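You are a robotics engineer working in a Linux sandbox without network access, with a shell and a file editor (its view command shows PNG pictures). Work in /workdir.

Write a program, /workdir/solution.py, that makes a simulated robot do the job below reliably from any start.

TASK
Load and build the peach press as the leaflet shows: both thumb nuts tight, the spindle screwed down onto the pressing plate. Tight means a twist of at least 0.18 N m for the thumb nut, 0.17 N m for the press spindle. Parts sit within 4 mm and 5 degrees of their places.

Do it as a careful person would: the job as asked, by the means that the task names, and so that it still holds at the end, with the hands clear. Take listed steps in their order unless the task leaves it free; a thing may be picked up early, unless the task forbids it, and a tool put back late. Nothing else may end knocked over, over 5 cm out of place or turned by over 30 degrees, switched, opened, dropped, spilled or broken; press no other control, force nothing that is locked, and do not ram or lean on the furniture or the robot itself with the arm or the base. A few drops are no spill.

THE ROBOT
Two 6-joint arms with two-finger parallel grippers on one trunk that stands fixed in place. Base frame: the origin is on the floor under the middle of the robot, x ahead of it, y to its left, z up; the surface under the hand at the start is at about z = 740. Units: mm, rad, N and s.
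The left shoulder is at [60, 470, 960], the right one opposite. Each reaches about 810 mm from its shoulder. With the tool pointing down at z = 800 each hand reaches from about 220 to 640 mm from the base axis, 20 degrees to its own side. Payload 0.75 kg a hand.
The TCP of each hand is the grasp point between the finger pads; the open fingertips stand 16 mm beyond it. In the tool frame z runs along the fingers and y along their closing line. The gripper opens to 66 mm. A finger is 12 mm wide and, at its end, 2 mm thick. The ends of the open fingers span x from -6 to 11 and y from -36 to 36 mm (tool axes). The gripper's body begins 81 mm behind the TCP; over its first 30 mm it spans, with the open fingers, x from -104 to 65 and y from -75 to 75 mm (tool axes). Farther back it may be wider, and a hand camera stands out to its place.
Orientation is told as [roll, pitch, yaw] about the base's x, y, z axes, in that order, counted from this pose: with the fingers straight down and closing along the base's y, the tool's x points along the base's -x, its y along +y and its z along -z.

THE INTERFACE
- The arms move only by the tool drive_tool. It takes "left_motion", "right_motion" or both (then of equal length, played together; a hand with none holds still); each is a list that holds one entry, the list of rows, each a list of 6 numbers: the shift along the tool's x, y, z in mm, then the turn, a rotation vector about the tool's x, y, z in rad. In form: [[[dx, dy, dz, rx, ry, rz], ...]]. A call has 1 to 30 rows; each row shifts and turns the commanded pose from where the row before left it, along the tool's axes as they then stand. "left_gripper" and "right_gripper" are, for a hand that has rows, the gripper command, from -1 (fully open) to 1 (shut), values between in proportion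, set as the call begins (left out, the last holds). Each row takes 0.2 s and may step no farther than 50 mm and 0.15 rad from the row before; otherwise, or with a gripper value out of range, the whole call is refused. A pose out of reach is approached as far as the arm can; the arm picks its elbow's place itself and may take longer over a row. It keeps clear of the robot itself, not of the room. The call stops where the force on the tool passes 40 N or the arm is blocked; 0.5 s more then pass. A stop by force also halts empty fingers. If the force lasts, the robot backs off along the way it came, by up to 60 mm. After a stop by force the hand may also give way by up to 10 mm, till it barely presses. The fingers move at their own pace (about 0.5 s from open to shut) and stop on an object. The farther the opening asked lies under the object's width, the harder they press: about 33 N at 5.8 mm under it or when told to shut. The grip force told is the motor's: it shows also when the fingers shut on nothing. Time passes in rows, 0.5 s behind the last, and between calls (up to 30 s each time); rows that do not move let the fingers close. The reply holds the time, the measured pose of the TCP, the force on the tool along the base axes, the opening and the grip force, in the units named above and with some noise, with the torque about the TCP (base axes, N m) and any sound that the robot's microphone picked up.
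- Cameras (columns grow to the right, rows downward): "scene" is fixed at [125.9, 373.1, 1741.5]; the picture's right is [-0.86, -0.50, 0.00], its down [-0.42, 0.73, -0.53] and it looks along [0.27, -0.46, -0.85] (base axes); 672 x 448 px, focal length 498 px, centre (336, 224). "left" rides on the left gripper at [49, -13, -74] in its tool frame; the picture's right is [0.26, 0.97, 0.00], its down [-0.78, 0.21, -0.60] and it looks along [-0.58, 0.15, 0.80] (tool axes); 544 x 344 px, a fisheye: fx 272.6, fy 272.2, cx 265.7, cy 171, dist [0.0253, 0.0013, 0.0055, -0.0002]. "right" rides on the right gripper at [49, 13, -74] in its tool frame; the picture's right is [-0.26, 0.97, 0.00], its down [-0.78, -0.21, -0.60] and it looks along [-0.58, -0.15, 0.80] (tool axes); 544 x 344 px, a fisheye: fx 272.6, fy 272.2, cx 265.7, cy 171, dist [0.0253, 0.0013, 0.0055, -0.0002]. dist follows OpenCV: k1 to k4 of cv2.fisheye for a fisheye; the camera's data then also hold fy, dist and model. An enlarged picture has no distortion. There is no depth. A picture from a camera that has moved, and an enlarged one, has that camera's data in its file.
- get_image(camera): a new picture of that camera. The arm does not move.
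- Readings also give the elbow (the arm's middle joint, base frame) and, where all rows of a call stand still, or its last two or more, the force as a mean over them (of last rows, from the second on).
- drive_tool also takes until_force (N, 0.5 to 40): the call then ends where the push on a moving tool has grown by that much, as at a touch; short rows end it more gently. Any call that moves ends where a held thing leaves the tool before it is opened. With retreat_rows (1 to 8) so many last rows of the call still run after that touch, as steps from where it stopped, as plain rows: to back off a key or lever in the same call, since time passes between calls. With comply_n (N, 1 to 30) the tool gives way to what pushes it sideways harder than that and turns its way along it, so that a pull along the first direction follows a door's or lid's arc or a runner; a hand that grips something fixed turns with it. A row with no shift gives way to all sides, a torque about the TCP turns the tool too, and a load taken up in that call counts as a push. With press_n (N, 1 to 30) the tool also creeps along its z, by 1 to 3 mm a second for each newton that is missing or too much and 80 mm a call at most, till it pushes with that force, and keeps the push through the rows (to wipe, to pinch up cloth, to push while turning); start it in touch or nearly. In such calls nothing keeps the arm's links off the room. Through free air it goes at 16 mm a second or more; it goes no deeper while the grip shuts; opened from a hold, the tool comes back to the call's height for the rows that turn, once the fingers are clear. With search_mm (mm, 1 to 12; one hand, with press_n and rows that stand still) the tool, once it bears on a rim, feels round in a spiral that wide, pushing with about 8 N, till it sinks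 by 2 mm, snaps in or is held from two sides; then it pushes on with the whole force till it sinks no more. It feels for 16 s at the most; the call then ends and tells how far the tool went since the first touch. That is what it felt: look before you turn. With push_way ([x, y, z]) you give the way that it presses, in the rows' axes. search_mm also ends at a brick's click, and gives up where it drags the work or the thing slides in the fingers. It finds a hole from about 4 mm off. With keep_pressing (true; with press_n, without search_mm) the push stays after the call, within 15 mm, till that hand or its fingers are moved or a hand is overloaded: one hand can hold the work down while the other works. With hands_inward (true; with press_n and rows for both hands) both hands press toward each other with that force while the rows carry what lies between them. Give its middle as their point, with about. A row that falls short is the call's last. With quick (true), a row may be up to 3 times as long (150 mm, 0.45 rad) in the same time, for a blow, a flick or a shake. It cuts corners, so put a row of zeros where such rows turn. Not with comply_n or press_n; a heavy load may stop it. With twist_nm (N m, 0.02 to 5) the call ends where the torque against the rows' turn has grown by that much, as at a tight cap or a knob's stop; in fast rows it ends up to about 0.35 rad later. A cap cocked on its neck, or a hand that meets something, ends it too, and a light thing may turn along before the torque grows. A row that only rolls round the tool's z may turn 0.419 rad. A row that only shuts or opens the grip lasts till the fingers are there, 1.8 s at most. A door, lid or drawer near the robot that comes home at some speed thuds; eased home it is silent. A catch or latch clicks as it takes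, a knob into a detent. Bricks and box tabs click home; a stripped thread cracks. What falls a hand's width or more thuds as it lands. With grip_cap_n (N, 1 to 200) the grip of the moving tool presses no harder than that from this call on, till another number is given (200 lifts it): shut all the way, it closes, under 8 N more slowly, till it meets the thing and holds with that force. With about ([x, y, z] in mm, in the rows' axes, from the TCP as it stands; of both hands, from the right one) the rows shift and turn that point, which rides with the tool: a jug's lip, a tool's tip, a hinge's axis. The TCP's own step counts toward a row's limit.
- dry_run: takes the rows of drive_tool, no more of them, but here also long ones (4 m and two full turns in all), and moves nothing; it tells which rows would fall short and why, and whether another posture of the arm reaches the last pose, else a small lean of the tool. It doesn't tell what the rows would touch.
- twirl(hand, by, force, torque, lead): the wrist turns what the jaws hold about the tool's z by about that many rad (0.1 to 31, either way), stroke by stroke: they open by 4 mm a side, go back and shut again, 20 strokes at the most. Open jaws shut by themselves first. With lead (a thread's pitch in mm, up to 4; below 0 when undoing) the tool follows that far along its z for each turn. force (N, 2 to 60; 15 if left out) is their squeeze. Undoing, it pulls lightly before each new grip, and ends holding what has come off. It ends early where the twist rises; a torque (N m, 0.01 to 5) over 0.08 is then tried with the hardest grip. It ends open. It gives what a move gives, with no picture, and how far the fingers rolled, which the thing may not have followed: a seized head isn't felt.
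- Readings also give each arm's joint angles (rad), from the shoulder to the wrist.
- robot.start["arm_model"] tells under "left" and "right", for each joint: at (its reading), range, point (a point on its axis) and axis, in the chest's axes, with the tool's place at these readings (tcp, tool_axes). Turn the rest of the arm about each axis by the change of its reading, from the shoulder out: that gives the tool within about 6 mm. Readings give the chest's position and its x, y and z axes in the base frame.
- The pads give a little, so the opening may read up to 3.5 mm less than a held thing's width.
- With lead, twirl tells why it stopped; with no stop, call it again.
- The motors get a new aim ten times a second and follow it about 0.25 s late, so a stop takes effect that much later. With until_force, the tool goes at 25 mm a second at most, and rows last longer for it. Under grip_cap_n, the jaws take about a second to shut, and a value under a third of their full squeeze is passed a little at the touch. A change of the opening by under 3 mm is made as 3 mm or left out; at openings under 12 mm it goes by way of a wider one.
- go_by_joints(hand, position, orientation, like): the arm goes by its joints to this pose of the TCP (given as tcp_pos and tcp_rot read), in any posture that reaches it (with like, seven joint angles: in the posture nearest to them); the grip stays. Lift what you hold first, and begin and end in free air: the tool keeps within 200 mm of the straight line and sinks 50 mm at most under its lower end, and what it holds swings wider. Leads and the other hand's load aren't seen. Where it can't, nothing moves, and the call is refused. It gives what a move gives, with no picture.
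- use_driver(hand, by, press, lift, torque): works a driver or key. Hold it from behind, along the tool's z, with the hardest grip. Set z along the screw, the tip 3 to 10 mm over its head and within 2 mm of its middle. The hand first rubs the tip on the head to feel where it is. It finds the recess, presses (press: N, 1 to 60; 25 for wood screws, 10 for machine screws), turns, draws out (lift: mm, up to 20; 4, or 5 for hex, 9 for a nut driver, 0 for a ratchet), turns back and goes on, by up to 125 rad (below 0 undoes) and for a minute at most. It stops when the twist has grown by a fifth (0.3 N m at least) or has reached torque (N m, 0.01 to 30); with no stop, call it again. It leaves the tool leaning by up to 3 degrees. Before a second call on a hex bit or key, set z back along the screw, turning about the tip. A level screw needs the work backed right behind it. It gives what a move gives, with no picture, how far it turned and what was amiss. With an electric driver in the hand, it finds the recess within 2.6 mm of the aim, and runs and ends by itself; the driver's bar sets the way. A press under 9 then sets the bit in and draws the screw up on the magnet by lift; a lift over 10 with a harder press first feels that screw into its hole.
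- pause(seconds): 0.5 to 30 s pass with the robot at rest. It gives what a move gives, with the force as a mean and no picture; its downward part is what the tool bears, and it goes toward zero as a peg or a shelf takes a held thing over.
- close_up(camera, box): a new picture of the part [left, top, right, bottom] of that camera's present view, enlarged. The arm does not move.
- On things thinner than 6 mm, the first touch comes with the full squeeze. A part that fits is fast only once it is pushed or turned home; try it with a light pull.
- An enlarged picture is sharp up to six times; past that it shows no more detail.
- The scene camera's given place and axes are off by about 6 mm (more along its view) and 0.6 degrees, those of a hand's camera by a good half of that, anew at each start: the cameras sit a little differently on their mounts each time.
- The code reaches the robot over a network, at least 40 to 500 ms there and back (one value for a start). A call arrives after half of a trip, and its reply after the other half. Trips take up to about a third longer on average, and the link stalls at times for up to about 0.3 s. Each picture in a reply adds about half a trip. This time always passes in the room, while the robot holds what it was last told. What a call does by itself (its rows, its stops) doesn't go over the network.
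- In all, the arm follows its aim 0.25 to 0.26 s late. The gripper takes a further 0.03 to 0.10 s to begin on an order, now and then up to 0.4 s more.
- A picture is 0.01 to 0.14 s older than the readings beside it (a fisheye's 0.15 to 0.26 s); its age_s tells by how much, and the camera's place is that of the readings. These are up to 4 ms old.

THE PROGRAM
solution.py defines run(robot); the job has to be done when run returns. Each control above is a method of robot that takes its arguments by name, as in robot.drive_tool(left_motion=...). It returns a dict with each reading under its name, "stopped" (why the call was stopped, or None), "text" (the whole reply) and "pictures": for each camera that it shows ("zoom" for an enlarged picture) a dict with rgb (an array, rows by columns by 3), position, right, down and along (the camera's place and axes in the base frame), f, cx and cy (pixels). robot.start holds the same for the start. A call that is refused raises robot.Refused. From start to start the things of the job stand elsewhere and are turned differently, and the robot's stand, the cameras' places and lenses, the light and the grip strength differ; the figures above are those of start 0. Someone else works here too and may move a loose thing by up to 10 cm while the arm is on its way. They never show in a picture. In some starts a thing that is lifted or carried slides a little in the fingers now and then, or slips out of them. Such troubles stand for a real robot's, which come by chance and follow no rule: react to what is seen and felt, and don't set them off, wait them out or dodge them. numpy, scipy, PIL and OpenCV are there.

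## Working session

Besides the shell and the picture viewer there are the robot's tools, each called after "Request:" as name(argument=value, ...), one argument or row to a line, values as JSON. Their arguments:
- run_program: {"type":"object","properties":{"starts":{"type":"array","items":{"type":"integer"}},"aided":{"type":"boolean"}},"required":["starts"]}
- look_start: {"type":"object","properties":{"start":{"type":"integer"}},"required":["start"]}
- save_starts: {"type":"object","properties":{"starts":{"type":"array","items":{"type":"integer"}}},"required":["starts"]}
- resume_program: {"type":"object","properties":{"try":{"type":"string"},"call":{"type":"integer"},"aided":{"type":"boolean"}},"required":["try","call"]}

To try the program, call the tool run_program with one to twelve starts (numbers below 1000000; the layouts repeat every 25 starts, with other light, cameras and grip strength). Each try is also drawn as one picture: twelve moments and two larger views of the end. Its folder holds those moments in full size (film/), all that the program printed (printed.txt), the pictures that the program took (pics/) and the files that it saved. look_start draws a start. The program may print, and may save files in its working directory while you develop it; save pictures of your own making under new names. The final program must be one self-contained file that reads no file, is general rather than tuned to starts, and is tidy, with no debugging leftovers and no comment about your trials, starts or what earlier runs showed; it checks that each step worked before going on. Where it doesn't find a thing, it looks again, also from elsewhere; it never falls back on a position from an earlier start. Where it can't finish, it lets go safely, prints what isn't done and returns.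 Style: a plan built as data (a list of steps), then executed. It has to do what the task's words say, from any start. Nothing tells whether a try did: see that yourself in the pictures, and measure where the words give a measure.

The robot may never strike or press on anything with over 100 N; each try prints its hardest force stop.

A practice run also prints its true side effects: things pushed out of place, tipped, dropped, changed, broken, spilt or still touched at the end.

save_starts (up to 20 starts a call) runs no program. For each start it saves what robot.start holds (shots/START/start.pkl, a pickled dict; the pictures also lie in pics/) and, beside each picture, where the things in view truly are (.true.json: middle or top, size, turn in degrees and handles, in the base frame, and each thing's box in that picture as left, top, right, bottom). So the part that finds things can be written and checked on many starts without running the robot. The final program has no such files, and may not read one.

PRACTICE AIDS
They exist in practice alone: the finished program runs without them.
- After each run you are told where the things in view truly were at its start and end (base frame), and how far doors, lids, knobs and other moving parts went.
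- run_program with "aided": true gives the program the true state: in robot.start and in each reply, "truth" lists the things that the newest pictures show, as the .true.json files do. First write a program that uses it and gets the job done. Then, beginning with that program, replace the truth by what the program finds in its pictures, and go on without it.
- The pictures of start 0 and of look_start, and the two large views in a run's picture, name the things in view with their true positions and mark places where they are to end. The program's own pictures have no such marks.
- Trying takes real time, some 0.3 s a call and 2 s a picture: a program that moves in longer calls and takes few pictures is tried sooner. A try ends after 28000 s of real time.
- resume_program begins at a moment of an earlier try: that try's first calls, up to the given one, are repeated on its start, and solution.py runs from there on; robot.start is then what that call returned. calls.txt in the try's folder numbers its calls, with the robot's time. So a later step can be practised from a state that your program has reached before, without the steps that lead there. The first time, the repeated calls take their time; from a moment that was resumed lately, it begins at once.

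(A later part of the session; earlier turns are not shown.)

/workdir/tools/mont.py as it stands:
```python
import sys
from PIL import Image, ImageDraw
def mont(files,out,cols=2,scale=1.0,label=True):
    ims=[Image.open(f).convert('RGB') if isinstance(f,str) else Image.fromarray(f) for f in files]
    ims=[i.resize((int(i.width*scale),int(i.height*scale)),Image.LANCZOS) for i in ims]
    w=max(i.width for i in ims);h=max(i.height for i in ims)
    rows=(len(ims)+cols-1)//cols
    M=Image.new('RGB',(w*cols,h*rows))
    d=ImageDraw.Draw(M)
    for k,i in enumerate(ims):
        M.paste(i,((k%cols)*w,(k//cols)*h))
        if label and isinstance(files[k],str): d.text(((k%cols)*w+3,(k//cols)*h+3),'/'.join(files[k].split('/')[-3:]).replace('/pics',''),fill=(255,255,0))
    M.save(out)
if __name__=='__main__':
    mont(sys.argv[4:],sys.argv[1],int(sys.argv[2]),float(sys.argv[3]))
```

Request:
run_program(
  starts=[120,121,122,123,124,125,126,127,128,129,130,131],
  aided=false,
)

```text
start 120: the program ran to its end; ended at 1944 s after 1181 calls; force stops 0; side effects: none; picture: runs/065_start120/film.png
truly, at the start (base frame, mm): press base middle [518.0, -27.0, 811.0], turned -81.0 degrees; juice pan middle [388.0, 209.0, 753.0], turned 92.0 degrees; drain plate middle [621.0, 269.0, 764.0], turned -95.0 degrees; press sleeve middle [383.0, 328.0, 773.0], turned 107.0 degrees; peach ring middle [333.0, -290.0, 752.0], turned -82.0 degrees; divider plate middle [628.0, 354.0, 762.0], turned -95.0 degrees; peach ring middle [344.0, -365.0, 752.0], turned -82.0 degrees; pressing plate middle [614.0, 184.0, 779.0], turned -95.0 degrees; cross bar middle [641.0, -387.0, 748.0], turned 65.0 degrees; thumb nut middle [641.0, -192.0, 748.0], turned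 -14.0 degrees; thumb nut middle [282.0, -26.0, 748.0], turned -112.0 degrees; press spindle middle [444.0, -252.0, 756.0], turned -149.0 degrees; fruit dish middle [339.0, -328.0, 744.0], turned -82.0 degrees; plate board middle [621.0, 269.0, 750.0], turned -95.0 degrees; spindle rest middle [557.0, -310.0, 760.0], turned -90.0 degrees
truly, at the end (base frame, mm): press base middle [368.0, -55.0, 811.0], turned -25.0 degrees; juice pan middle [367.0, -55.0, 765.0], turned 144.0 degrees; drain plate middle [367.0, -55.0, 760.0], turned -148.0 degrees; press sleeve middle [366.0, -54.0, 789.0], turned 148.0 degrees; peach ring middle [369.0, -54.0, 793.0], turned -138.0 degrees; divider plate middle [367.0, -56.0, 782.0], turned -147.0 degrees; peach ring middle [365.0, -55.0, 772.0], turned 73.0 degrees; pressing plate middle [367.0, -54.0, 820.0], turned -176.0 degrees; cross bar middle [367.0, -55.0, 863.0], turned -25.0 degrees; thumb nut middle [297.0, -22.0, 879.0], turned -160.0 degrees; thumb nut middle [438.0, -87.0, 879.0], turned -167.0 degrees; press spindle middle [367.0, -55.0, 879.0], turned 10.0 degrees; fruit dish middle [339.0, -328.0, 744.0], turned -82.0 degrees; spindle rest middle [557.0, -310.0, 760.0], turned -90.0 degrees
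Done: look over the table
Done: bring the base within reach
Done: juice pan into the base
Done: drain plate onto the pin
Done: first peach ring
divider plate: it does not sit well, taking it up again
Done: divider plate
Done: second peach ring
press sleeve: it does not sit well, taking it up again
Done: sleeve over the stack
Done: upper ring in the middle
Done: pressing plate into the sleeve
Done: cross bar onto the studs
first thumb nut: tight at 0.37 N m
Done: first thumb nut, tight
second thumb nut: tight at 0.36 N m
Done: second thumb nut, tight
press spindle: tight at 0.33 N m
Done: spindle down onto the pressing plate, tight
Done: hands clear

start 121: the program ran to its end; ended at 1748 s after 972 calls; force stops 0; side effects: none; picture: runs/065_start121/film.png
truly, at the start (base frame, mm): press base middle [425.0, -77.0, 811.0], turned -165.0 degrees; juice pan middle [331.0, 163.0, 753.0], turned 132.0 degrees; drain plate middle [527.0, 252.0, 764.0], turned -84.0 degrees; press sleeve middle [377.0, 389.0, 773.0], turned -180.0 degrees; peach ring middle [283.0, -313.0, 752.0], turned -94.0 degrees; divider plate middle [518.0, 336.0, 762.0], turned -84.0 degrees; peach ring middle [277.0, -388.0, 752.0], turned -94.0 degrees; pressing plate middle [537.0, 168.0, 779.0], turned -84.0 degrees; cross bar middle [482.0, -307.0, 759.0], turned -175.0 degrees; thumb nut middle [620.0, -321.0, 748.0], turned -86.0 degrees; thumb nut middle [304.0, -209.0, 748.0], turned 129.0 degrees; press spindle middle [381.0, -431.0, 756.0], turned -58.0 degrees; spindle rest middle [494.0, -367.0, 760.0], turned -85.0 degrees; fruit dish middle [280.0, -351.0, 744.0], turned -94.0 degrees; plate board middle [527.0, 252.0, 750.0], turned -84.0 degrees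; leaflet middle [756.0, -75.0, 873.0], turned -93.0 degrees
truly, at the end (base frame, mm): press base middle [321.0, -106.0, 811.0], turned -164.0 degrees; juice pan middle [321.0, -105.0, 765.0], turned -165.0 degrees; drain plate middle [321.0, -106.0, 760.0], turned -82.0 degrees; press sleeve middle [321.0, -105.0, 789.0], turned -90.0 degrees; peach ring middle [321.0, -105.0, 772.0], turned -92.0 degrees; pressing plate middle [321.0, -106.0, 820.0], turned -156.0 degrees; cross bar middle [321.0, -107.0, 863.0], turned -164.0 degrees; thumb nut middle [246.0, -128.0, 879.0], turned -21.0 degrees; thumb nut middle [396.0, -84.0, 879.0], turned 148.0 degrees; press spindle middle [321.0, -107.0, 879.0], turned -107.0 degrees; spindle rest middle [494.0, -367.0, 760.0], turned -85.0 degrees; fruit dish middle [280.0, -350.0, 744.0], turned -94.0 degrees; plate board middle [527.0, 252.0, 750.0], turned -84.0 degrees
Done: look over the table
Done: bring the base within reach
Done: juice pan into the base
Done: drain plate onto the pin
Done: first peach ring
Done: divider plate
Done: second peach ring
Done: sleeve over the stack
Done: upper ring in the middle
Done: pressing plate into the sleeve
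Done: cross bar onto the studs
first thumb nut: tight at 0.35 N m
Done: first thumb nut, tight
second thumb nut: tight at 0.37 N m
Done: second thumb nut, tight
press spindle: tight at 0.34 N m
Done: spindle down onto the pressing plate, tight
Done: hands clear

start 122: the program ran to its end; ended at 2242 s after 1601 calls; force stops 0; side effects: none; picture: runs/065_start122/film.png
truly, at the start (base frame, mm): press base middle [468.0, -114.0, 811.0], turned 160.0 degrees; juice pan middle [305.0, 152.0, 753.0], turned -95.0 degrees; drain plate middle [505.0, 232.0, 764.0], turned -109.0 degrees; press sleeve middle [326.0, 309.0, 773.0], turned 100.0 degrees; peach ring middle [331.0, -331.0, 752.0], turned -69.0 degrees; divider plate middle [533.0, 312.0, 762.0], turned -109.0 degrees; peach ring middle [358.0, -403.0, 752.0], turned -69.0 degrees; pressing plate middle [477.0, 152.0, 779.0], turned -109.0 degrees; cross bar middle [622.0, -353.0, 753.0], turned 172.0 degrees; thumb nut middle [311.0, 20.0, 748.0], turned -46.0 degrees; thumb nut middle [273.0, -107.0, 748.0], turned -168.0 degrees; press spindle middle [474.0, -524.0, 756.0], turned 66.0 degrees; fruit dish middle [345.0, -367.0, 744.0], turned -69.0 degrees; plate board middle [505.0, 232.0, 750.0], turned -109.0 degrees; spindle rest middle [651.0, -399.0, 760.0], turned -108.0 degrees; leaflet middle [757.0, -22.0, 873.0], turned -79.0 degrees
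truly, at the end (base frame, mm): press base middle [361.0, -112.0, 811.0], turned 172.0 degrees; juice pan middle [362.0, -113.0, 765.0], turned 110.0 degrees; drain plate middle [361.0, -113.0, 760.0], turned 155.0 degrees; press sleeve middle [360.0, -112.0, 789.0], turned -158.0 degrees; peach ring middle [362.0, -114.0, 793.0], turned -112.0 degrees; divider plate middle [361.0, -112.0, 782.0], turned -104.0 degrees; peach ring middle [361.0, -112.0, 772.0], turned -31.0 degrees; pressing plate middle [361.0, -113.0, 820.0], turned 117.0 degrees; cross bar middle [361.0, -113.0, 863.0], turned 172.0 degrees; thumb nut middle [284.0, -102.0, 879.0], turned -64.0 degrees; thumb nut middle [438.0, -123.0, 879.0], turned -89.0 degrees; press spindle middle [360.0, -113.0, 910.0], turned 112.0 degrees; fruit dish middle [344.0, -367.0, 744.0], turned -69.0 degrees; spindle rest middle [651.0, -399.0, 760.0], turned -108.0 degrees; plate board middle [505.0, 232.0, 750.0], turned -109.0 degrees
Done: look over the table
Done: bring the base within reach
Done: juice pan into the base
Done: drain plate onto the pin
Done: first peach ring
Done: divider plate
Done: second peach ring
Done: sleeve over the stack
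Done: upper ring in the middle
Done: pressing plate into the sleeve
Done: cross bar onto the studs
first thumb nut: tight at 0.32 N m
Done: first thumb nut, tight
second thumb nut: tight at 0.35 N m
Done: second thumb nut, tight
press spindle: looking for it again
press spindle: looking for it again
press spindle: looking for it again
press spindle: looking for it again
press spindle: looking for it again
press spindle: looking for it again
press spindle: looking for it again
press spindle: looking for it again
press spindle: looking for it again
press spindle: looking for it again
press spindle: looking for it again
press spindle: looking for it again
Stopped: the press spindle could not be put in its place. Not done: spindle down onto the pressing plate, tight; hands clear

start 123: the program ran to its end; ended at 1464 s after 1071 calls; force stops 0; side effects: none; picture: runs/065_start123/film.png
truly, at the start (base frame, mm): press base middle [359.0, -62.0, 811.0], turned -170.0 degrees; juice pan middle [593.0, -49.0, 753.0], turned 144.0 degrees; drain plate middle [608.0, 189.0, 764.0], turned -96.0 degrees; press sleeve middle [358.0, 188.0, 773.0], turned 77.0 degrees; peach ring middle [319.0, -366.0, 752.0], turned -76.0 degrees; divider plate middle [616.0, 274.0, 762.0], turned -96.0 degrees; peach ring middle [338.0, -440.0, 752.0], turned -76.0 degrees; pressing plate middle [600.0, 105.0, 779.0], turned -96.0 degrees; cross bar middle [649.0, -464.0, 754.0], turned -163.0 degrees; thumb nut middle [501.0, -271.0, 748.0], turned -40.0 degrees; thumb nut middle [408.0, -236.0, 748.0], turned -82.0 degrees; press spindle middle [560.0, -186.0, 756.0], turned 26.0 degrees; fruit dish middle [329.0, -403.0, 744.0], turned -76.0 degrees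; plate board middle [608.0, 189.0, 750.0], turned -96.0 degrees; spindle rest middle [612.0, -411.0, 760.0], turned -68.0 degrees
truly, at the end (base frame, mm): press base middle [348.0, -124.0, 811.0], turned 178.0 degrees; juice pan middle [348.0, -125.0, 765.0], turned -160.0 degrees; drain plate middle [347.0, -126.0, 760.0], turned -121.0 degrees; press sleeve middle [348.0, -124.0, 789.0], turned -67.0 degrees; peach ring middle [348.0, -127.0, 793.0], turned -28.0 degrees; divider plate middle [347.0, -126.0, 782.0], turned -114.0 degrees; pressing plate middle [349.0, -123.0, 820.0], turned -157.0 degrees; cross bar middle [348.0, -124.0, 863.0], turned 178.0 degrees; thumb nut middle [270.0, -121.0, 879.0], turned -40.0 degrees; thumb nut middle [426.0, -127.0, 879.0], turned -14.0 degrees; press spindle middle [348.0, -124.0, 879.0], turned -14.0 degrees; fruit dish middle [329.0, -403.0, 744.0], turned -76.0 degrees; spindle rest middle [612.0, -411.0, 760.0], turned -68.0 degrees
Done: look over the table
Done: bring the base within reach
Done: juice pan into the base
Done: drain plate onto the pin
Done: first peach ring
Done: divider plate
Done: second peach ring
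Done: sleeve over the stack
Done: upper ring in the middle
pressing plate: it does not sit well, taking it up again
Done: pressing plate into the sleeve
Done: cross bar onto the studs
first thumb nut: tight at 0.36 N m
Done: first thumb nut, tight
second thumb nut: tight at 0.37 N m
Done: second thumb nut, tight
press spindle: tight at 0.34 N m
Done: spindle down onto the pressing plate, tight
Done: hands clear

start 124: the program ran to its end; ended at 1487 s after 1102 calls; force stops 0; side effects: none; picture: runs/065_start124/film.png
truly, at the start (base frame, mm): press base middle [546.0, -1.0, 811.0], turned 73.0 degrees; juice pan middle [374.0, 39.0, 753.0], turned -82.0 degrees; drain plate middle [571.0, 307.0, 764.0], turned -91.0 degrees; press sleeve middle [430.0, 277.0, 773.0], turned 33.0 degrees; peach ring middle [380.0, -301.0, 752.0], turned -118.0 degrees; divider plate middle [572.0, 392.0, 762.0], turned -91.0 degrees; peach ring middle [344.0, -368.0, 752.0], turned -118.0 degrees; pressing plate middle [570.0, 222.0, 779.0], turned -91.0 degrees; cross bar middle [416.0, -262.0, 761.0], turned -7.0 degrees; thumb nut middle [483.0, -368.0, 748.0], turned 0.0 degrees; thumb nut middle [476.0, -248.0, 749.0], turned 27.0 degrees; press spindle middle [540.0, -520.0, 756.0], turned -33.0 degrees; fruit dish middle [362.0, -335.0, 744.0], turned -118.0 degrees; spindle rest middle [557.0, -310.0, 760.0], turned -90.0 degrees; plate board middle [571.0, 307.0, 750.0], turned -91.0 degrees
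truly, at the end (base frame, mm): press base middle [378.0, -61.0, 811.0], turned 140.0 degrees; juice pan middle [377.0, -61.0, 765.0], turned -36.0 degrees; press sleeve middle [379.0, -62.0, 789.0], turned 42.0 degrees; peach ring middle [377.0, -62.0, 793.0], turned -96.0 degrees; divider plate middle [378.0, -61.0, 782.0], turned -172.0 degrees; peach ring middle [378.0, -62.0, 772.0], turned -82.0 degrees; pressing plate middle [378.0, -61.0, 820.0], turned -97.0 degrees; cross bar middle [378.0, -62.0, 863.0], turned 140.0 degrees; thumb nut middle [318.0, -11.0, 879.0], turned 74.0 degrees; thumb nut middle [437.0, -111.0, 879.0], turned 36.0 degrees; press spindle middle [378.0, -62.0, 879.0], turned 170.0 degrees; fruit dish middle [362.0, -335.0, 744.0], turned -118.0 degrees; spindle rest middle [557.0, -310.0, 760.0], turned -90.0 degrees; plate board middle [571.0, 307.0, 750.0], turned -91.0 degrees
Done: look over the table
Done: bring the base within reach
Done: juice pan into the base
Done: drain plate onto the pin
Done: first peach ring
Done: divider plate
Done: second peach ring
Done: sleeve over the stack
Done: upper ring in the middle
Done: pressing plate into the sleeve
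Done: cross bar onto the studs
first thumb nut: tight at 0.36 N m
Done: first thumb nut, tight
second thumb nut: tight at 0.34 N m
Done: second thumb nut, tight
press spindle: tight at 0.33 N m
Done: spindle down onto the pressing plate, tight
Done: hands clear

start 125: the program ran to its end; ended at 1706 s after 1172 calls; force stops 0; side effects: none; picture: runs/065_start125/film.png
truly, at the start (base frame, mm): press base middle [418.0, -176.0, 811.0], turned 6.0 degrees; juice pan middle [427.0, 89.0, 753.0], turned -103.0 degrees; drain plate middle [681.0, 151.0, 764.0], turned -122.0 degrees; press sleeve middle [486.0, 281.0, 773.0], turned 105.0 degrees; peach ring middle [375.0, -426.0, 752.0], turned -87.0 degrees; divider plate middle [725.0, 224.0, 762.0], turned -122.0 degrees; peach ring middle [379.0, -502.0, 752.0], turned -87.0 degrees; pressing plate middle [636.0, 79.0, 779.0], turned -122.0 degrees; cross bar middle [523.0, -391.0, 752.0], turned 16.0 degrees; thumb nut middle [657.0, -182.0, 748.0], turned 39.0 degrees; thumb nut middle [508.0, -296.0, 748.0], turned 1.0 degrees; press spindle middle [729.0, -533.0, 756.0], turned 26.0 degrees; fruit dish middle [377.0, -464.0, 744.0], turned -87.0 degrees; spindle rest middle [593.0, -490.0, 760.0], turned -95.0 degrees; plate board middle [681.0, 151.0, 750.0], turned -122.0 degrees
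truly, at the end (base frame, mm): press base middle [418.0, -176.0, 811.0], turned 6.0 degrees; juice pan middle [418.0, -176.0, 765.0], turned -69.0 degrees; drain plate middle [418.0, -176.0, 760.0], turned -75.0 degrees; press sleeve middle [418.0, -176.0, 789.0], turned 132.0 degrees; peach ring middle [418.0, -177.0, 772.0], turned -80.0 degrees; divider plate middle [418.0, -177.0, 782.0], turned -11.0 degrees; peach ring middle [419.0, -176.0, 793.0], turned -18.0 degrees; pressing plate middle [418.0, -176.0, 820.0], turned -116.0 degrees; cross bar middle [417.0, -176.0, 863.0], turned 6.0 degrees; thumb nut middle [341.0, -184.0, 879.0], turned -161.0 degrees; thumb nut middle [496.0, -168.0, 879.0], turned -2.0 degrees; press spindle middle [417.0, -176.0, 879.0], turned -146.0 degrees; fruit dish middle [377.0, -464.0, 744.0], turned -87.0 degrees; spindle rest middle [593.0, -490.0, 760.0], turned -95.0 degrees
Done: look over the table
Done: bring the base within reach
Done: juice pan into the base
Done: drain plate onto the pin
Done: first peach ring
Done: divider plate
second peach ring: it does not sit well, taking it up again
Done: second peach ring
Done: sleeve over the stack
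Done: upper ring in the middle
Done: pressing plate into the sleeve
Done: cross bar onto the studs
first thumb nut: tight at 0.34 N m
Done: first thumb nut, tight
second thumb nut: tight at 0.34 N m
Done: second thumb nut, tight
press spindle: tight at 0.34 N m
Done: spindle down onto the pressing plate, tight
Done: hands clear

start 126: the program ran to its end; ended at 1925 s after 1212 calls; force stops 0; side effects: none; picture: runs/065_start126/film.png
truly, at the start (base frame, mm): press base middle [546.0, -41.0, 811.0], turned -94.0 degrees; juice pan middle [359.0, 92.0, 753.0], turned 58.0 degrees; drain plate middle [542.0, 218.0, 764.0], turned -96.0 degrees; press sleeve middle [383.0, 446.0, 773.0], turned -23.0 degrees; peach ring middle [325.0, -266.0, 752.0], turned -106.0 degrees; divider plate middle [551.0, 302.0, 762.0], turned -96.0 degrees; peach ring middle [303.0, -339.0, 752.0], turned -106.0 degrees; pressing plate middle [532.0, 133.0, 779.0], turned -96.0 degrees; cross bar middle [407.0, -239.0, 748.0], turned 136.0 degrees; thumb nut middle [663.0, -116.0, 748.0], turned 118.0 degrees; thumb nut middle [640.0, -299.0, 748.0], turned -99.0 degrees; press spindle middle [566.0, -496.0, 756.0], turned 87.0 degrees; fruit dish middle [314.0, -302.0, 744.0], turned -106.0 degrees; spindle rest middle [557.0, -310.0, 760.0], turned -90.0 degrees; plate board middle [542.0, 218.0, 750.0], turned -96.0 degrees
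truly, at the end (base frame, mm): press base middle [340.0, -90.0, 811.0], turned -108.0 degrees; juice pan middle [340.0, -91.0, 765.0], turned -87.0 degrees; drain plate middle [340.0, -91.0, 760.0], turned -53.0 degrees; press sleeve middle [339.0, -90.0, 789.0], turned 61.0 degrees; peach ring middle [341.0, -92.0, 793.0], turned -34.0 degrees; divider plate middle [340.0, -90.0, 782.0], turned -41.0 degrees; peach ring middle [339.0, -90.0, 772.0], turned -107.0 degrees; pressing plate middle [338.0, -91.0, 820.0], turned -71.0 degrees; cross bar middle [340.0, -91.0, 863.0], turned 72.0 degrees; thumb nut middle [364.0, -16.0, 879.0], turned -152.0 degrees; thumb nut middle [317.0, -165.0, 879.0], turned -68.0 degrees; press spindle middle [340.0, -91.0, 879.0], turned 143.0 degrees; fruit dish middle [313.0, -303.0, 744.0], turned -105.0 degrees; spindle rest middle [557.0, -310.0, 760.0], turned -90.0 degrees
Done: look over the table
juice pan: looking for it again
Done: bring the base within reach
Done: juice pan into the base
Done: drain plate onto the pin
Done: first peach ring
Done: divider plate
Done: second peach ring
Done: sleeve over the stack
Done: upper ring in the middle
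Done: pressing plate into the sleeve
Done: cross bar onto the studs
first thumb nut: tight at 0.38 N m
Done: first thumb nut, tight
second thumb nut: tight at 0.35 N m
Done: second thumb nut, tight
press spindle: tight at 0.36 N m
Done: spindle down onto the pressing plate, tight
Done: hands clear

start 127: the program ran to its end; ended at 1521 s after 1089 calls; force stops 0; side effects: none; picture: runs/065_start127/film.png
truly, at the start (base frame, mm): press base middle [379.0, -16.0, 811.0], turned 135.0 degrees; juice pan middle [249.0, 397.0, 753.0], turned -165.0 degrees; drain plate middle [566.0, 297.0, 764.0], turned -66.0 degrees; press sleeve middle [401.0, 361.0, 773.0], turned -64.0 degrees; peach ring middle [301.0, -212.0, 752.0], turned -106.0 degrees; divider plate middle [531.0, 375.0, 762.0], turned -66.0 degrees; peach ring middle [280.0, -285.0, 752.0], turned -106.0 degrees; pressing plate middle [601.0, 220.0, 779.0], turned -66.0 degrees; cross bar middle [564.0, -2.0, 748.0], turned 70.0 degrees; thumb nut middle [395.0, -460.0, 748.0], turned 73.0 degrees; thumb nut middle [596.0, -242.0, 748.0], turned 31.0 degrees; press spindle middle [423.0, -357.0, 756.0], turned 98.0 degrees; fruit dish middle [291.0, -249.0, 744.0], turned -106.0 degrees; spindle rest middle [507.0, -310.0, 760.0], turned -90.0 degrees; plate board middle [566.0, 297.0, 750.0], turned -66.0 degrees
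truly, at the end (base frame, mm): press base middle [325.0, -44.0, 811.0], turned 156.0 degrees; juice pan middle [325.0, -43.0, 765.0], turned -143.0 degrees; drain plate middle [325.0, -44.0, 760.0], turned -108.0 degrees; press sleeve middle [325.0, -43.0, 789.0], turned 143.0 degrees; peach ring middle [327.0, -45.0, 793.0], turned -39.0 degrees; peach ring middle [324.0, -44.0, 772.0], turned -160.0 degrees; pressing plate middle [326.0, -45.0, 820.0], turned -105.0 degrees; cross bar middle [326.0, -44.0, 863.0], turned 156.0 degrees; thumb nut middle [254.0, -13.0, 879.0], turned -151.0 degrees; thumb nut middle [397.0, -75.0, 879.0], turned 62.0 degrees; press spindle middle [326.0, -44.0, 879.0], turned -171.0 degrees; spindle rest middle [507.0, -310.0, 760.0], turned -90.0 degrees; fruit dish middle [291.0, -249.0, 744.0], turned -106.0 degrees; plate board middle [566.0, 297.0, 750.0], turned -66.0 degrees
Done: look over the table
Done: bring the base within reach
Done: juice pan into the base
Done: drain plate onto the pin
Done: first peach ring
Done: divider plate
Done: second peach ring
Done: sleeve over the stack
Done: upper ring in the middle
Done: pressing plate into the sleeve
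Done: cross bar onto the studs
first thumb nut: tight at 0.37 N m
Done: first thumb nut, tight
second thumb nut: tight at 0.36 N m
Done: second thumb nut, tight
press spindle: tight at 0.34 N m
Done: spindle down onto the pressing plate, tight
Done: hands clear

start 128: the program ran to its end; ended at 1449 s after 1038 calls; force stops 0; side effects: none; picture: runs/065_start128/film.png
truly, at the start (base frame, mm): press base middle [375.0, -105.0, 811.0], turned -73.0 degrees; juice pan middle [346.0, 136.0, 753.0], turned -53.0 degrees; drain plate middle [541.0, 258.0, 764.0], turned -106.0 degrees; press sleeve middle [328.0, 330.0, 773.0], turned 61.0 degrees; peach ring middle [260.0, -309.0, 752.0], turned -57.0 degrees; divider plate middle [565.0, 339.0, 762.0], turned -106.0 degrees; peach ring middle [302.0, -373.0, 752.0], turned -57.0 degrees; pressing plate middle [517.0, 176.0, 779.0], turned -106.0 degrees; cross bar middle [584.0, -100.0, 748.0], turned -83.0 degrees; thumb nut middle [669.0, -239.0, 748.0], turned -50.0 degrees; thumb nut middle [238.0, -39.0, 748.0], turned 82.0 degrees; press spindle middle [449.0, -285.0, 756.0], turned 102.0 degrees; fruit dish middle [281.0, -341.0, 744.0], turned -57.0 degrees; plate board middle [541.0, 258.0, 750.0], turned -106.0 degrees; spindle rest middle [507.0, -360.0, 760.0], turned -90.0 degrees; leaflet middle [740.0, 46.0, 873.0], turned -93.0 degrees
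truly, at the end (base frame, mm): press base middle [375.0, -105.0, 811.0], turned -73.0 degrees; juice pan middle [375.0, -105.0, 765.0], turned -113.0 degrees; drain plate middle [375.0, -105.0, 760.0], turned -75.0 degrees; press sleeve middle [375.0, -104.0, 789.0], turned -103.0 degrees; peach ring middle [374.0, -106.0, 772.0], turned -25.0 degrees; peach ring middle [376.0, -104.0, 793.0], turned -38.0 degrees; pressing plate middle [375.0, -105.0, 820.0], turned -72.0 degrees; cross bar middle [376.0, -105.0, 863.0], turned -73.0 degrees; thumb nut middle [398.0, -179.0, 879.0], turned -166.0 degrees; thumb nut middle [353.0, -30.0, 879.0], turned -33.0 degrees; press spindle middle [376.0, -105.0, 879.0], turned -120.0 degrees; spindle rest middle [507.0, -360.0, 760.0], turned -90.0 degrees; fruit dish middle [281.0, -341.0, 744.0], turned -57.0 degrees; plate board middle [541.0, 258.0, 750.0], turned -106.0 degrees
Done: look over the table
Done: bring the base within reach
Done: juice pan into the base
Done: drain plate onto the pin
Done: first peach ring
Done: divider plate
Done: second peach ring
Done: sleeve over the stack
Done: upper ring in the middle
Done: pressing plate into the sleeve
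Done: cross bar onto the studs
first thumb nut: tight at 0.34 N m
Done: first thumb nut, tight
second thumb nut: tight at 0.34 N m
Done: second thumb nut, tight
press spindle: tight at 0.34 N m
Done: spindle down onto the pressing plate, tight
Done: hands clear

start 129: the program ran to its end; ended at 1576 s after 1114 calls; force stops 0; side effects: none; picture: runs/065_start129/film.png
truly, at the start (base frame, mm): press base middle [467.0, -108.0, 811.0], turned 178.0 degrees; juice pan middle [307.0, 330.0, 753.0], turned 11.0 degrees; drain plate middle [493.0, 275.0, 764.0], turned -72.0 degrees; press sleeve middle [358.0, 85.0, 773.0], turned -165.0 degrees; peach ring middle [277.0, -364.0, 752.0], turned -96.0 degrees; divider plate middle [467.0, 356.0, 762.0], turned -72.0 degrees; peach ring middle [269.0, -440.0, 752.0], turned -96.0 degrees; pressing plate middle [520.0, 194.0, 779.0], turned -72.0 degrees; cross bar middle [605.0, -364.0, 763.0], turned -123.0 degrees; thumb nut middle [265.0, -232.0, 748.0], turned -10.0 degrees; thumb nut middle [449.0, -355.0, 748.0], turned -141.0 degrees; press spindle middle [398.0, -516.0, 756.0], turned -175.0 degrees; plate board middle [493.0, 275.0, 750.0], turned -72.0 degrees; fruit dish middle [273.0, -402.0, 744.0], turned -96.0 degrees; spindle rest middle [581.0, -361.0, 760.0], turned -73.0 degrees; leaflet middle [745.0, 15.0, 873.0], turned -94.0 degrees
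truly, at the end (base frame, mm): press base middle [335.0, -87.0, 811.0], turned 173.0 degrees; juice pan middle [335.0, -87.0, 765.0], turned 123.0 degrees; press sleeve middle [334.0, -86.0, 789.0], turned -130.0 degrees; divider plate middle [335.0, -86.0, 782.0], turned 56.0 degrees; pressing plate middle [335.0, -87.0, 820.0], turned -89.0 degrees; cross bar middle [335.0, -87.0, 863.0], turned 173.0 degrees; thumb nut middle [412.0, -97.0, 879.0], turned 76.0 degrees; thumb nut middle [257.0, -78.0, 879.0], turned -101.0 degrees; press spindle middle [335.0, -87.0, 879.0], turned -151.0 degrees; fruit dish middle [273.0, -402.0, 744.0], turned -96.0 degrees; spindle rest middle [581.0, -361.0, 760.0], turned -73.0 degrees; plate board middle [493.0, 275.0, 750.0], turned -72.0 degrees
Done: look over the table
Done: bring the base within reach
Done: juice pan into the base
Done: drain plate onto the pin
Done: first peach ring
Done: divider plate
second peach ring: it does not sit well, taking it up again
Done: second peach ring
Done: sleeve over the stack
Done: upper ring in the middle
Done: pressing plate into the sleeve
Done: cross bar onto the studs
first thumb nut: tight at 0.35 N m
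Done: first thumb nut, tight
second thumb nut: tight at 0.37 N m
Done: second thumb nut, tight
press spindle: tight at 0.33 N m
Done: spindle down onto the pressing plate, tight
Done: hands clear

start 130: the program ran to its end; ended at 1387 s after 1030 calls; force stops 1, the hardest at 42 N; side effects: none; picture: runs/065_start130/film.png
truly, at the start (base frame, mm): press base middle [355.0, -33.0, 811.0], turned 40.0 degrees; juice pan middle [307.0, 171.0, 753.0], turned -99.0 degrees; drain plate middle [503.0, 281.0, 764.0], turned -99.0 degrees; press sleeve middle [326.0, 341.0, 773.0], turned -24.0 degrees; peach ring middle [318.0, -326.0, 752.0], turned -125.0 degrees; divider plate middle [516.0, 365.0, 762.0], turned -99.0 degrees; peach ring middle [275.0, -389.0, 752.0], turned -125.0 degrees; pressing plate middle [489.0, 197.0, 779.0], turned -99.0 degrees; cross bar middle [420.0, -260.0, 748.0], turned -96.0 degrees; thumb nut middle [418.0, -408.0, 748.0], turned 101.0 degrees; thumb nut middle [561.0, -22.0, 748.0], turned 170.0 degrees; press spindle middle [657.0, -333.0, 756.0], turned 176.0 degrees; spindle rest middle [507.0, -310.0, 760.0], turned -90.0 degrees; fruit dish middle [296.0, -358.0, 744.0], turned -125.0 degrees
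truly, at the end (base frame, mm): press base middle [315.0, -69.0, 811.0], turned 38.0 degrees; juice pan middle [314.0, -69.0, 765.0], turned -46.0 degrees; drain plate middle [314.0, -69.0, 760.0], turned 47.0 degrees; press sleeve middle [314.0, -69.0, 789.0], turned 39.0 degrees; peach ring middle [314.0, -70.0, 793.0], turned -87.0 degrees; peach ring middle [314.0, -69.0, 772.0], turned -86.0 degrees; pressing plate middle [314.0, -67.0, 820.0], turned -120.0 degrees; cross bar middle [314.0, -70.0, 863.0], turned -142.0 degrees; thumb nut middle [376.0, -21.0, 879.0], turned -111.0 degrees; thumb nut middle [253.0, -117.0, 879.0], turned 18.0 degrees; press spindle middle [314.0, -70.0, 879.0], turned -52.0 degrees; fruit dish middle [296.0, -358.0, 744.0], turned -125.0 degrees; spindle rest middle [507.0, -310.0, 760.0], turned -90.0 degrees; plate board middle [503.0, 281.0, 750.0], turned -99.0 degrees
Done: look over the table
Done: bring the base within reach
Done: juice pan into the base
Done: drain plate onto the pin
Done: first peach ring
Done: divider plate
Done: second peach ring
Done: sleeve over the stack
Done: upper ring in the middle
Done: pressing plate into the sleeve
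Done: cross bar onto the studs
first thumb nut: tight at 0.37 N m
Done: first thumb nut, tight
second thumb nut: tight at 0.36 N m
Done: second thumb nut, tight
press spindle: tight at 0.36 N m
Done: spindle down onto the pressing plate, tight
Done: hands clear

start 131: the program ran to its end; ended at 1560 s after 1089 calls; force stops 1, the hardest at 40 N; side effects: none; picture: runs/065_start131/film.png
truly, at the start (base frame, mm): press base middle [511.0, 11.0, 811.0], turned 83.0 degrees; juice pan middle [417.0, 200.0, 753.0], turned -80.0 degrees; drain plate middle [574.0, 281.0, 764.0], turned -107.0 degrees; press sleeve middle [421.0, 443.0, 773.0], turned 161.0 degrees; peach ring middle [314.0, -225.0, 752.0], turned -84.0 degrees; divider plate middle [599.0, 362.0, 762.0], turned -107.0 degrees; peach ring middle [322.0, -300.0, 752.0], turned -84.0 degrees; pressing plate middle [548.0, 200.0, 779.0], turned -107.0 degrees; cross bar middle [501.0, -279.0, 752.0], turned 124.0 degrees; thumb nut middle [740.0, -402.0, 748.0], turned 16.0 degrees; thumb nut middle [446.0, -476.0, 748.0], turned 153.0 degrees; press spindle middle [358.0, -404.0, 756.0], turned 178.0 degrees; fruit dish middle [318.0, -263.0, 744.0], turned -84.0 degrees; spindle rest middle [563.0, -351.0, 760.0], turned -92.0 degrees; plate board middle [574.0, 281.0, 750.0], turned -107.0 degrees; leaflet middle [742.0, -88.0, 873.0], turned -94.0 degrees
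truly, at the end (base frame, mm): press base middle [361.0, -73.0, 811.0], turned -23.0 degrees; juice pan middle [361.0, -73.0, 765.0], turned 3.0 degrees; drain plate middle [361.0, -72.0, 760.0], turned -112.0 degrees; press sleeve middle [359.0, -73.0, 789.0], turned 170.0 degrees; peach ring middle [360.0, -73.0, 772.0], turned -29.0 degrees; peach ring middle [360.0, -72.0, 793.0], turned -106.0 degrees; pressing plate middle [361.0, -72.0, 820.0], turned -142.0 degrees; cross bar middle [360.0, -73.0, 863.0], turned 157.0 degrees; thumb nut middle [289.0, -42.0, 879.0], turned -38.0 degrees; thumb nut middle [433.0, -103.0, 879.0], turned 178.0 degrees; press spindle middle [360.0, -73.0, 879.0], turned -19.0 degrees; spindle rest middle [563.0, -352.0, 760.0], turned -92.0 degrees; fruit dish middle [318.0, -263.0, 744.0], turned -84.0 degrees; plate board middle [574.0, 281.0, 750.0], turned -107.0 degrees
Done: look over the table
Done: bring the base within reach
Done: juice pan into the base
Done: drain plate onto the pin
Done: first peach ring
Done: divider plate
Done: second peach ring
Done: sleeve over the stack
Done: upper ring in the middle
Done: pressing plate into the sleeve
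Done: cross bar onto the studs
first thumb nut: tight at 0.37 N m
Done: first thumb nut, tight
second thumb nut: tight at 0.35 N m
Done: second thumb nut, tight
press spindle: tight at 0.36 N m
Done: spindle down onto the pressing plate, tight
Done: hands clear
```

```bash
cd /workdir; ls runs/065_start122/pics | wc -l; ls runs/065_start122/pics | tail -150 | grep png | tr '\n' ' '; awk 'NR>1000 && NR<1130' runs/065_start122/calls.txt | cut -c1-90 | grep -n "close_up" | head -40; sed -n 30,276p src/f_finding.py
```

```text
404
281_zoom.png 285_zoom.png 288_zoom.png 303_zoom.png 309_zoom.png 313_zoom.png 319_zoom.png 335_zoom.png 337_zoom.png 345_zoom.png 351_zoom.png 354_zoom.png 361_zoom.png 385_zoom.png 387_zoom.png 404_zoom.png 409_zoom.png 411_zoom.png 419_zoom.png 436_zoom.png 438_zoom.png 449_zoom.png 454_zoom.png 457_zoom.png 462_zoom.png 481_zoom.png 483_zoom.png 522_zoom.png 529_zoom.png 531_zoom.png 537_zoom.png 539_zoom.png 544_zoom.png 562_zoom.png 564_zoom.png 581_zoom.png 588_zoom.png 590_zoom.png 597_zoom.png 616_zoom.png 619_zoom.png 622_zoom.png 626_zoom.png 643_zoom.png 648_zoom.png 653_zoom.png 672_zoom.png 674_zoom.png 677_zoom.png 692_zoom.png 697_zoom.png 702_zoom.png 724_zoom.png 734_zoom.png 747_zoom.png 755_zoom.png 771_zoom.png 784_zoom.png 795_zoom.png 803_zoom.png 860_zoom.png 875_zoom.png 877_zoom.png 880_zoom.png 892_zoom.png 898_zoom.png 902_zoom.png 919_zoom.png 928_zoom.png 938_zoom.png 950_zoom.png 960_zoom.png 971_zoom.png 982_zoom.png 985_zoom.png 4:1004 1355.7 s close_up
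7:1007 1364.3 s close_up
10:1010 1370.9 s close_up
14:1014 1382.3 s close_up
34:1034 1406.4 s close_up
36:1036 1409.1 s close_up
49:1049 1421.4 s close_up
55:1055 1430.2 s close_up
58:1058 1434.8 s close_up
61:1061 1441.0 s close_up
65:1065 1454.6 s close_up
81:1081 1477.1 s close_up
83:1083 1480.8 s close_up
98:1098 1494.7 s close_up
103:1103 1503.4 s close_up
106:1106 1508.6 s close_up
109:1109 1515.2 s close_up
113:1113 1529.3 s close_up
129:1129 1552.1 s close_up
    """The goal, turned about its z as near to a pose as the shape's symmetry allows."""
    relative = invert(goal) @ pose
    angle = np.arctan2(relative[1, 0] - relative[0, 1], relative[0, 0] + relative[1, 1])
    return goal @ turn('z', angle - wrap(angle, shape.symmetry) if shape.symmetry else angle)


class Scout:
    """Finds the things in the arms' pictures, and calibrates the arms on the press base."""

    def __init__(self, arms, room, base):
        self.arms, self.room, self.base = arms, room, base
        self.sightings = []
        self.misses = []    # where a hand came for a fallen thing and did not see it
        self.mirages = []   # where a shape seemed to be, but was not on a closer look

    def survey(self, stations):
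        views = []
        for arm in self.arms:
            self.room.make_way(arm)
            for x, y, tilt in stations:
                tool = shift(x, y * np.sign(arm.shoulder[1]), 1090) @ pointing(0, tilt * DEG)
                self.room.travel(arm, arm.solve(tool))
                views.append(arm.look())
            self.room.park(arm)
            if arm.table_colour is None:
                arm.table_colour = table_colour(views[-len(stations):])
        return views

    def clashes(self, thing, pose):
        """Whether a thing in a pose would be where another is, or where it was seen not to be."""
        points = carry(pose, thing.shape.creases[:, 0])
        middle = carry(pose, thing.shape.middle[None])[0]
        depth = 3.5 if thing.shape in GRIPS else 7.0
        twins = [carry(self.base.pose @ solid.pose, thing.shape.middle[None])[0]
                 for solid in self.base.shape.solids if getattr(solid, 'shape', None) is thing.shape]
        twins += [place for shape, place in self.mirages if shape is thing.shape]
        return (any(length(middle - twin) < 14 for twin in twins)
                or any((other.distance(points) < -depth).mean() > 0.06
                       or max(thing.shape.radius, other.shape.radius) < 70 and length(middle - other.middle) < 22
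                       for other in self.room.others(thing)))

    def find(self, thing, views, area=WHOLE_TABLE, spread=None, raised=False):
        """Looks for a thing all over an area, on the table or `raised` on others; gives it a pose if it is there.

        With a `spread` of its own, for an arm not yet calibrated or a fallen thing, a single view has to do.
        """
        shape, others = thing.looks, self.room.others(thing)
        places, rests = self.room.resting_places(thing, *area, raised), thing.bare_rests if raised else thing.rests
        found = [(score, view, pose) for view in views for score, pose in likely_poses(view, shape, rests, places)]
        found = [entry for entry in sorted(found, key=lambda entry: -entry[0])
                 if raised or not self.clashes(thing, entry[2])]
        best, best_merit = None, 0.42
        for _, view, pose in found[:8]:
            first = fit(view, shape, pose, spread or doubt(shape, 2 + shape.radius / 18), others)
            if (first.merit < 0.35 or self.clashes(thing, first.pose)
                    or shape in TRAYS and not view.shows(first.pose, shape, 0.45)
                    or raised and not self.room.bears(thing, first.pose)):
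                continue
            merits = [first.merit]
            if not spread:
                witnesses = [other for other in views if other is not view and other.shows(first.pose, shape)]
                checks = [fit(other, shape, first.pose, doubt(shape, 2.5), others) for other in witnesses[:3]]
                merits += [check.merit for check in checks if check.share > 0.6]
            merit = (sum(merits) + 0.4) / (len(merits) + 1)
            if merit > best_merit:
                best, best_merit, thing.seen_from = first.pose, merit, view.eye
            if best_merit > 0.66:
                break
        if best is not None:
            thing.pose, thing.merit = best, best_merit
        return best is not None

    def confirm(self, thing):
        """Takes a closer look at a part that was not seen clearly; tells whether it is there."""
        if thing.merit > 0.52 or thing.shape not in GRIPS:
            return True
        arm = self.nearest_first(thing.middle)[0]
        views = (self.look_down_on(arm, thing.middle, tilt, thing.shape.radius + 40, 330) for tilt in (0, 30 * DEG))
        merits = []
        for view in filter(None, views):
            seen = fit(view, thing.shape, thing.pose, doubt(thing.shape, 5), self.room.others(thing))
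            merits.append(seen.near_merit)
            if seen.near_merit > 0.5:
                thing.pose, thing.seen_from = seen.pose, view.eye
                return True
        self.mirages += [(thing.shape, thing.middle)] * bool(merits)
        return not merits

    def find_all(self, views):
        """Looks for the things that have no pose yet, a tray first under its load; gives those still missing."""
        for thing in self.room.things:
            loads = [other.middle[:2] for other in self.room.others() if other.shape in LOADS.get(thing.shape, ())]
            for area in [(load - 110, load + 110) for load in loads] + [WHOLE_TABLE]:
                for _ in range(3):
                    if thing.pose is not None or not self.find(thing, views, area) or self.confirm(thing):
                        break
                    thing.pose = None
        return [thing for thing in self.room.things if thing.pose is None]

    def find_table_edges(self, views):
        """Takes the table to begin where most of a line across the pictures shows wood."""
        def first_wooden(lines):
            wood = shown = 0
            for view in views:
                seen = carry(invert(view.pose), lines)
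                free = view.sample(view.free, view.project(seen)) & (seen[..., 2] > 30)
                wood = wood + (free * view.sample(view.paint('wood'), view.project(seen))).sum(1, float)
                shown = shown + free.sum(1)
            return lines[np.argmax(np.minimum.accumulate((wood > 0.35 * shown)[::-1])[::-1] & (shown > 0)), 0]

        across, along = np.arange(0, 250, 4.0), np.linspace(0, 1, 80)
        self.room.front = first_wooden(shift(100 + across[:, None], 1000 * along - 500, TABLE)[..., :3, 3])[0]
        self.room.right = first_wooden(shift(300 + 500 * along, across[:, None] - 830, TABLE)[..., :3, 3])[1]

    def calibration_postures(self, arm, count):
        """Postures, as unlike each other as can be, from which the camera sees the base."""
        azimuth, tilt, spin, far = grid(np.arange(-180, 180, 20) * DEG, np.arange(0, 66, 13) * DEG,
                                        np.arange(-180, 180, 45) * DEG, [230, 300, 380, 460, 560])
        tools = pointing(azimuth, tilt, spin)
        target = self.base.pose[:3, 3] + [0, 0, 40]
        tools[:, :3, 3] = target - (far[:, None] * (tools[:, :3, :3] @ [-0.16, 0, 0.99])
                                    + tools[:, :3, :3] @ arm.mount[:3, 3])
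        joints = arm.solve(tools)
        good = (joint_margin(joints) > 0.05) & (joints[:, 4] > 0.4) & (tools[:, 2, 3] > 1030)
        good[good] = self.room.clearance(arm, joints[good]) > 22
        joints, far = joints[good], far[good]
        chosen = [far.argmin()]
        while len(chosen) < count:
            apart = length((joints[:, None] - joints[chosen]) * [1, 2, 1.5, 0.7, 1, 0.5]).min(1)
            chosen.append((apart / far ** 1.5).argmax())
        return sorted(joints[chosen], key=lambda posture: posture[5])

    def calibrate(self, arm):
        """Looks at the base from many sides to learn where the arm and its camera truly are."""
        good = 0
        for count in (8, 12):
            for joints in self.calibration_postures(arm, count):
                if not self.room.travel(arm, joints, must=False):
                    continue
                far = length(arm.tool()[:3, 3] - self.base.middle) + 80
                view = arm.look(extent(self.base, 15 + far * (0.04 if good > 1 else 0.12)))
                seen = fit(view, self.base.shape, self.base.pose, [0.05 * far] * 3 + [0.05] * 3)
                if seen.merit > 0.5:
                    self.sightings.append((arm, view.joints, invert(view.pose) @ seen.pose))
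                    self.solve_errors()
                    good += 1
            if good >= 6:
                arm.mount_doubt = 1.2
                return self.room.park(arm)
        raise Trouble(f'the {arm.side} camera did not see the press base clearly')

    def solve_errors(self):
        start = shift(*self.base.pose[:2, 3], TABLE) @ turn('z', heading(self.base.pose[:3, 0]))

        def misses(values):
            self.base.pose = start @ shift(*values[:2]) @ turn('z', values[2] / 100)
            parts = [values[3:]]
            for arm, errors in zip(self.arms, values[3:].reshape(2, -1)):
                arm.correct(errors)
                own = [sighting[1:] for sighting in self.sightings if sighting[0] is arm]
                if own:
                    joints, seen = map(np.array, zip(*own))
                    miss = step_of(invert(self.base.pose) @ arm.tool(joints) @ arm.mount @ seen)
                    parts.append((miss / SIGHTING_NOISE).ravel())
            return np.concatenate(parts)

        first = np.concatenate([np.zeros(3)] + [arm.errors for arm in self.arms])
        misses(least_squares(misses, first, loss='soft_l1', f_scale=2, max_nfev=40).x)

    def nearest_first(self, point):
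        return sorted(self.arms, key=lambda arm: length(arm.shoulder - point))

    def look_down_on(self, arm, point, tilt, radius=150, far=260):
        """A picture of all that lies around a point, or None if the arm can't take it."""
        toward = heading(point - arm.shoulder)
        tools = pointing(toward + np.array([0, 0.5, -0.5])[:, None], tilt + np.arange(0, 50, 8) * DEG).reshape(-1, 4, 4)
        tools[:, :3, 3] = point - far * tools[:, :3, 2]
        joints = arm.solve(tools)
        good = (joint_margin(joints) > 0.05) & (self.room.clearance(arm, joints) > 25)
        self.room.make_way(arm)
        if good.any() and self.room.travel(arm, joints[good.argmax()], must=False):
            return arm.look(point + around(radius, 0))
        return None

    def examine(self, thing):
        """Tells from a close picture which way up a fallen thing lies; False if it is not there after all."""
        shape, others, middle = thing.looks, self.room.others(thing), thing.middle
        view = self.look_down_on(self.nearest_first(middle)[0], middle, 0, shape.radius + 25, 130 + shape.radius)
        if view is None:
            return True
        ground = max(carry(thing.pose, shape.creases[:, 0])[:, 2].min() - 3, TABLE)
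        places = patch(shape, middle[:2] - 30, middle[:2] + 30, ground)
        guesses = [pose for rest in thing.bare_rests for _, pose in likely_poses(view, shape, [rest], places)[:2]]
        fits = [fit(view, shape, guess, [3, 3, 4, 0.12, 0.12, 0.12], others) for guess in guesses + [thing.pose]]
        best = max(fits, key=lambda seen: seen.near_merit + shape.detail * np.cos(lean(seen.pose)))
        if best.near_merit > 0.45:
            thing.pose, thing.seen_from = best.pose, view.eye
        return best.near_merit > 0.45

    def find_caught(self, thing):
        """Looks for a thing that left the fingers over the press right below, where it may have caught."""
        shape, others = thing.looks, self.room.others(thing)
        if not thing.fallen or self.base.distance(carry(thing.pose, shape.creases[:, 0])).min() > 45:
            return False
        view = self.look_down_on(self.nearest_first(thing.middle)[0], thing.middle, 0, shape.radius + 25, 150)
        guesses = shift(z=[0, -14, -28, -42] if view else []) @ thing.pose
        fits = [fit(view, shape, guess, [4, 4, 5, 0.07, 0.07, 0.07], others) for guess in guesses]
        fits = [seen for seen in fits if seen.near_merit > 0.66 and self.room.bears(thing, seen.pose)]
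        if fits:
            thing.pose, thing.seen_from = max(fits, key=lambda seen: seen.near_merit).pose, view.eye
        return bool(fits)

    def note_miss(self, thing):
        """Takes a place for a mirage when a hand has twice come there in vain."""
        if any(length(thing.middle - place) < 25 for place in self.misses):
            self.mirages.append((thing.shape, thing.middle))
        self.misses += [thing.middle] * thing.fallen

    def finds(self, thing):
        """Tells for each of ever wider ways to look for a thing whether it was found so."""
        yield self.find_caught(thing)
        point = np.r_[thing.middle[:2], TABLE]
        arm, near, leaning = self.nearest_first(point)[0], (point[:2] - 230, point[:2] + 230), [4, 4, 6, 0.2, 0.2, 0.1]
        views = []
        for tilt, radius, far in ((0, 150, 260), (20 * DEG, 260, 360)):
            views += filter(None, [self.look_down_on(arm, point, tilt, radius, far)])
            yield self.find(thing, views[-1:], near)
        for raised in (True, False) if thing.shape in GRIPS else ():
            yield self.find(thing, views, near, leaning, raised)
        for stations in SURVEYS:
            yield self.find(thing, self.survey(stations)) and self.confirm(thing)

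    def search(self, thing, lost=True):
        """Looks for a thing that is not where it was: around that place first, then all over the table."""
        if lost:
            print(f'{thing.name}: looking for it again')
        last_pose = thing.pose
        self.room.floor += 70
        try:
            if not any(found and (not thing.fallen or self.examine(thing)) for found in self.finds(thing)):
                thing.pose, self.mirages = last_pose, []
                raise Trouble(f'the {thing.name} is nowhere to be seen')
        finally:
            self.room.floor -= 70
        if thing.shape.symmetry == np.pi and not thing.fallen:
            thing.pose = aligned(thing.pose, last_pose, thing.shape)
        self.room.bed(thing)
```

```bash
cd /workdir && cd runs/065_start122/pics && python ../../../tools/mont.py /workdir/tmp/m.png 4 0.6 1004_zoom.png 1007_zoom.png 1010_zoom.png 1014_zoom.png 1034_zoom.png 1036_zoom.png 1049_zoom.png 1055_zoom.png 1058_zoom.png 1061_zoom.png 1065_zoom.png 1081_zoom.png; cat 1049_zoom.json; awk 'NR>=1004 && NR<=1066' ../calls.txt | cut -d' ' -f1,4 | tr '\n' ' '
```

```text
1004 close_up 1005 drive_tool 1006 pause 1007 close_up 1008 drive_tool 1009 pause 1010 close_up 1011 drive_tool 1012 drive_tool 1013 pause 1014 close_up 1015 drive_tool 1016 drive_tool 1017 drive_tool 1018 drive_tool 1019 drive_tool 1020 drive_tool 1021 drive_tool 1022 drive_tool 1023 drive_tool 1024 drive_tool 1025 drive_tool 1026 drive_tool 1027 drive_tool 1028 drive_tool 1029 drive_tool 1030 drive_tool 1031 drive_tool 1032 drive_tool 1033 pause 1034 close_up 1035 pause 1036 close_up 1037 drive_tool 1038 drive_tool 1039 drive_tool 1040 drive_tool 1041 drive_tool 1042 drive_tool 1043 drive_tool 1044 drive_tool 1045 drive_tool 1046 drive_tool 1047 drive_tool 1048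 pause 1049 close_up 1050 drive_tool 1051 drive_tool 1052 drive_tool 1053 pause 1054 pause 1055 close_up 1056 drive_tool 1057 pause 1058 close_up 1059 drive_tool 1060 pause 1061 close_up 1062 drive_tool 1063 drive_tool 1064 pause 1065 close_up 1066 drive_tool Traceback (most recent call last):
  File "/workdir/runs/065_start122/pics/../../../tools/mont.py", line 15, in <module>
    mont(sys.argv[4:],sys.argv[1],int(sys.argv[2]),float(sys.argv[3]))
    ~~~~^^^^^^^^^^^^^^^^^^^^^^^^^^^^^^^^^^^^^^^^^^^^^^^^^^^^^^^^^^^^^^
  File "/workdir/runs/065_start122/pics/../../../tools/mont.py", line 4, in mont
    ims=[Image.open(f).convert('RGB') if isinstance(f,str) else Image.fromarray(f) for f in files]
         ~~~~~~~~~~^^^
    fp = builtins.open(filename, "rb")
FileNotFoundError: [Errno 2] No such file or directory: '1004_zoom.png'
cat: 1049_zoom.json: No such file or directory
```

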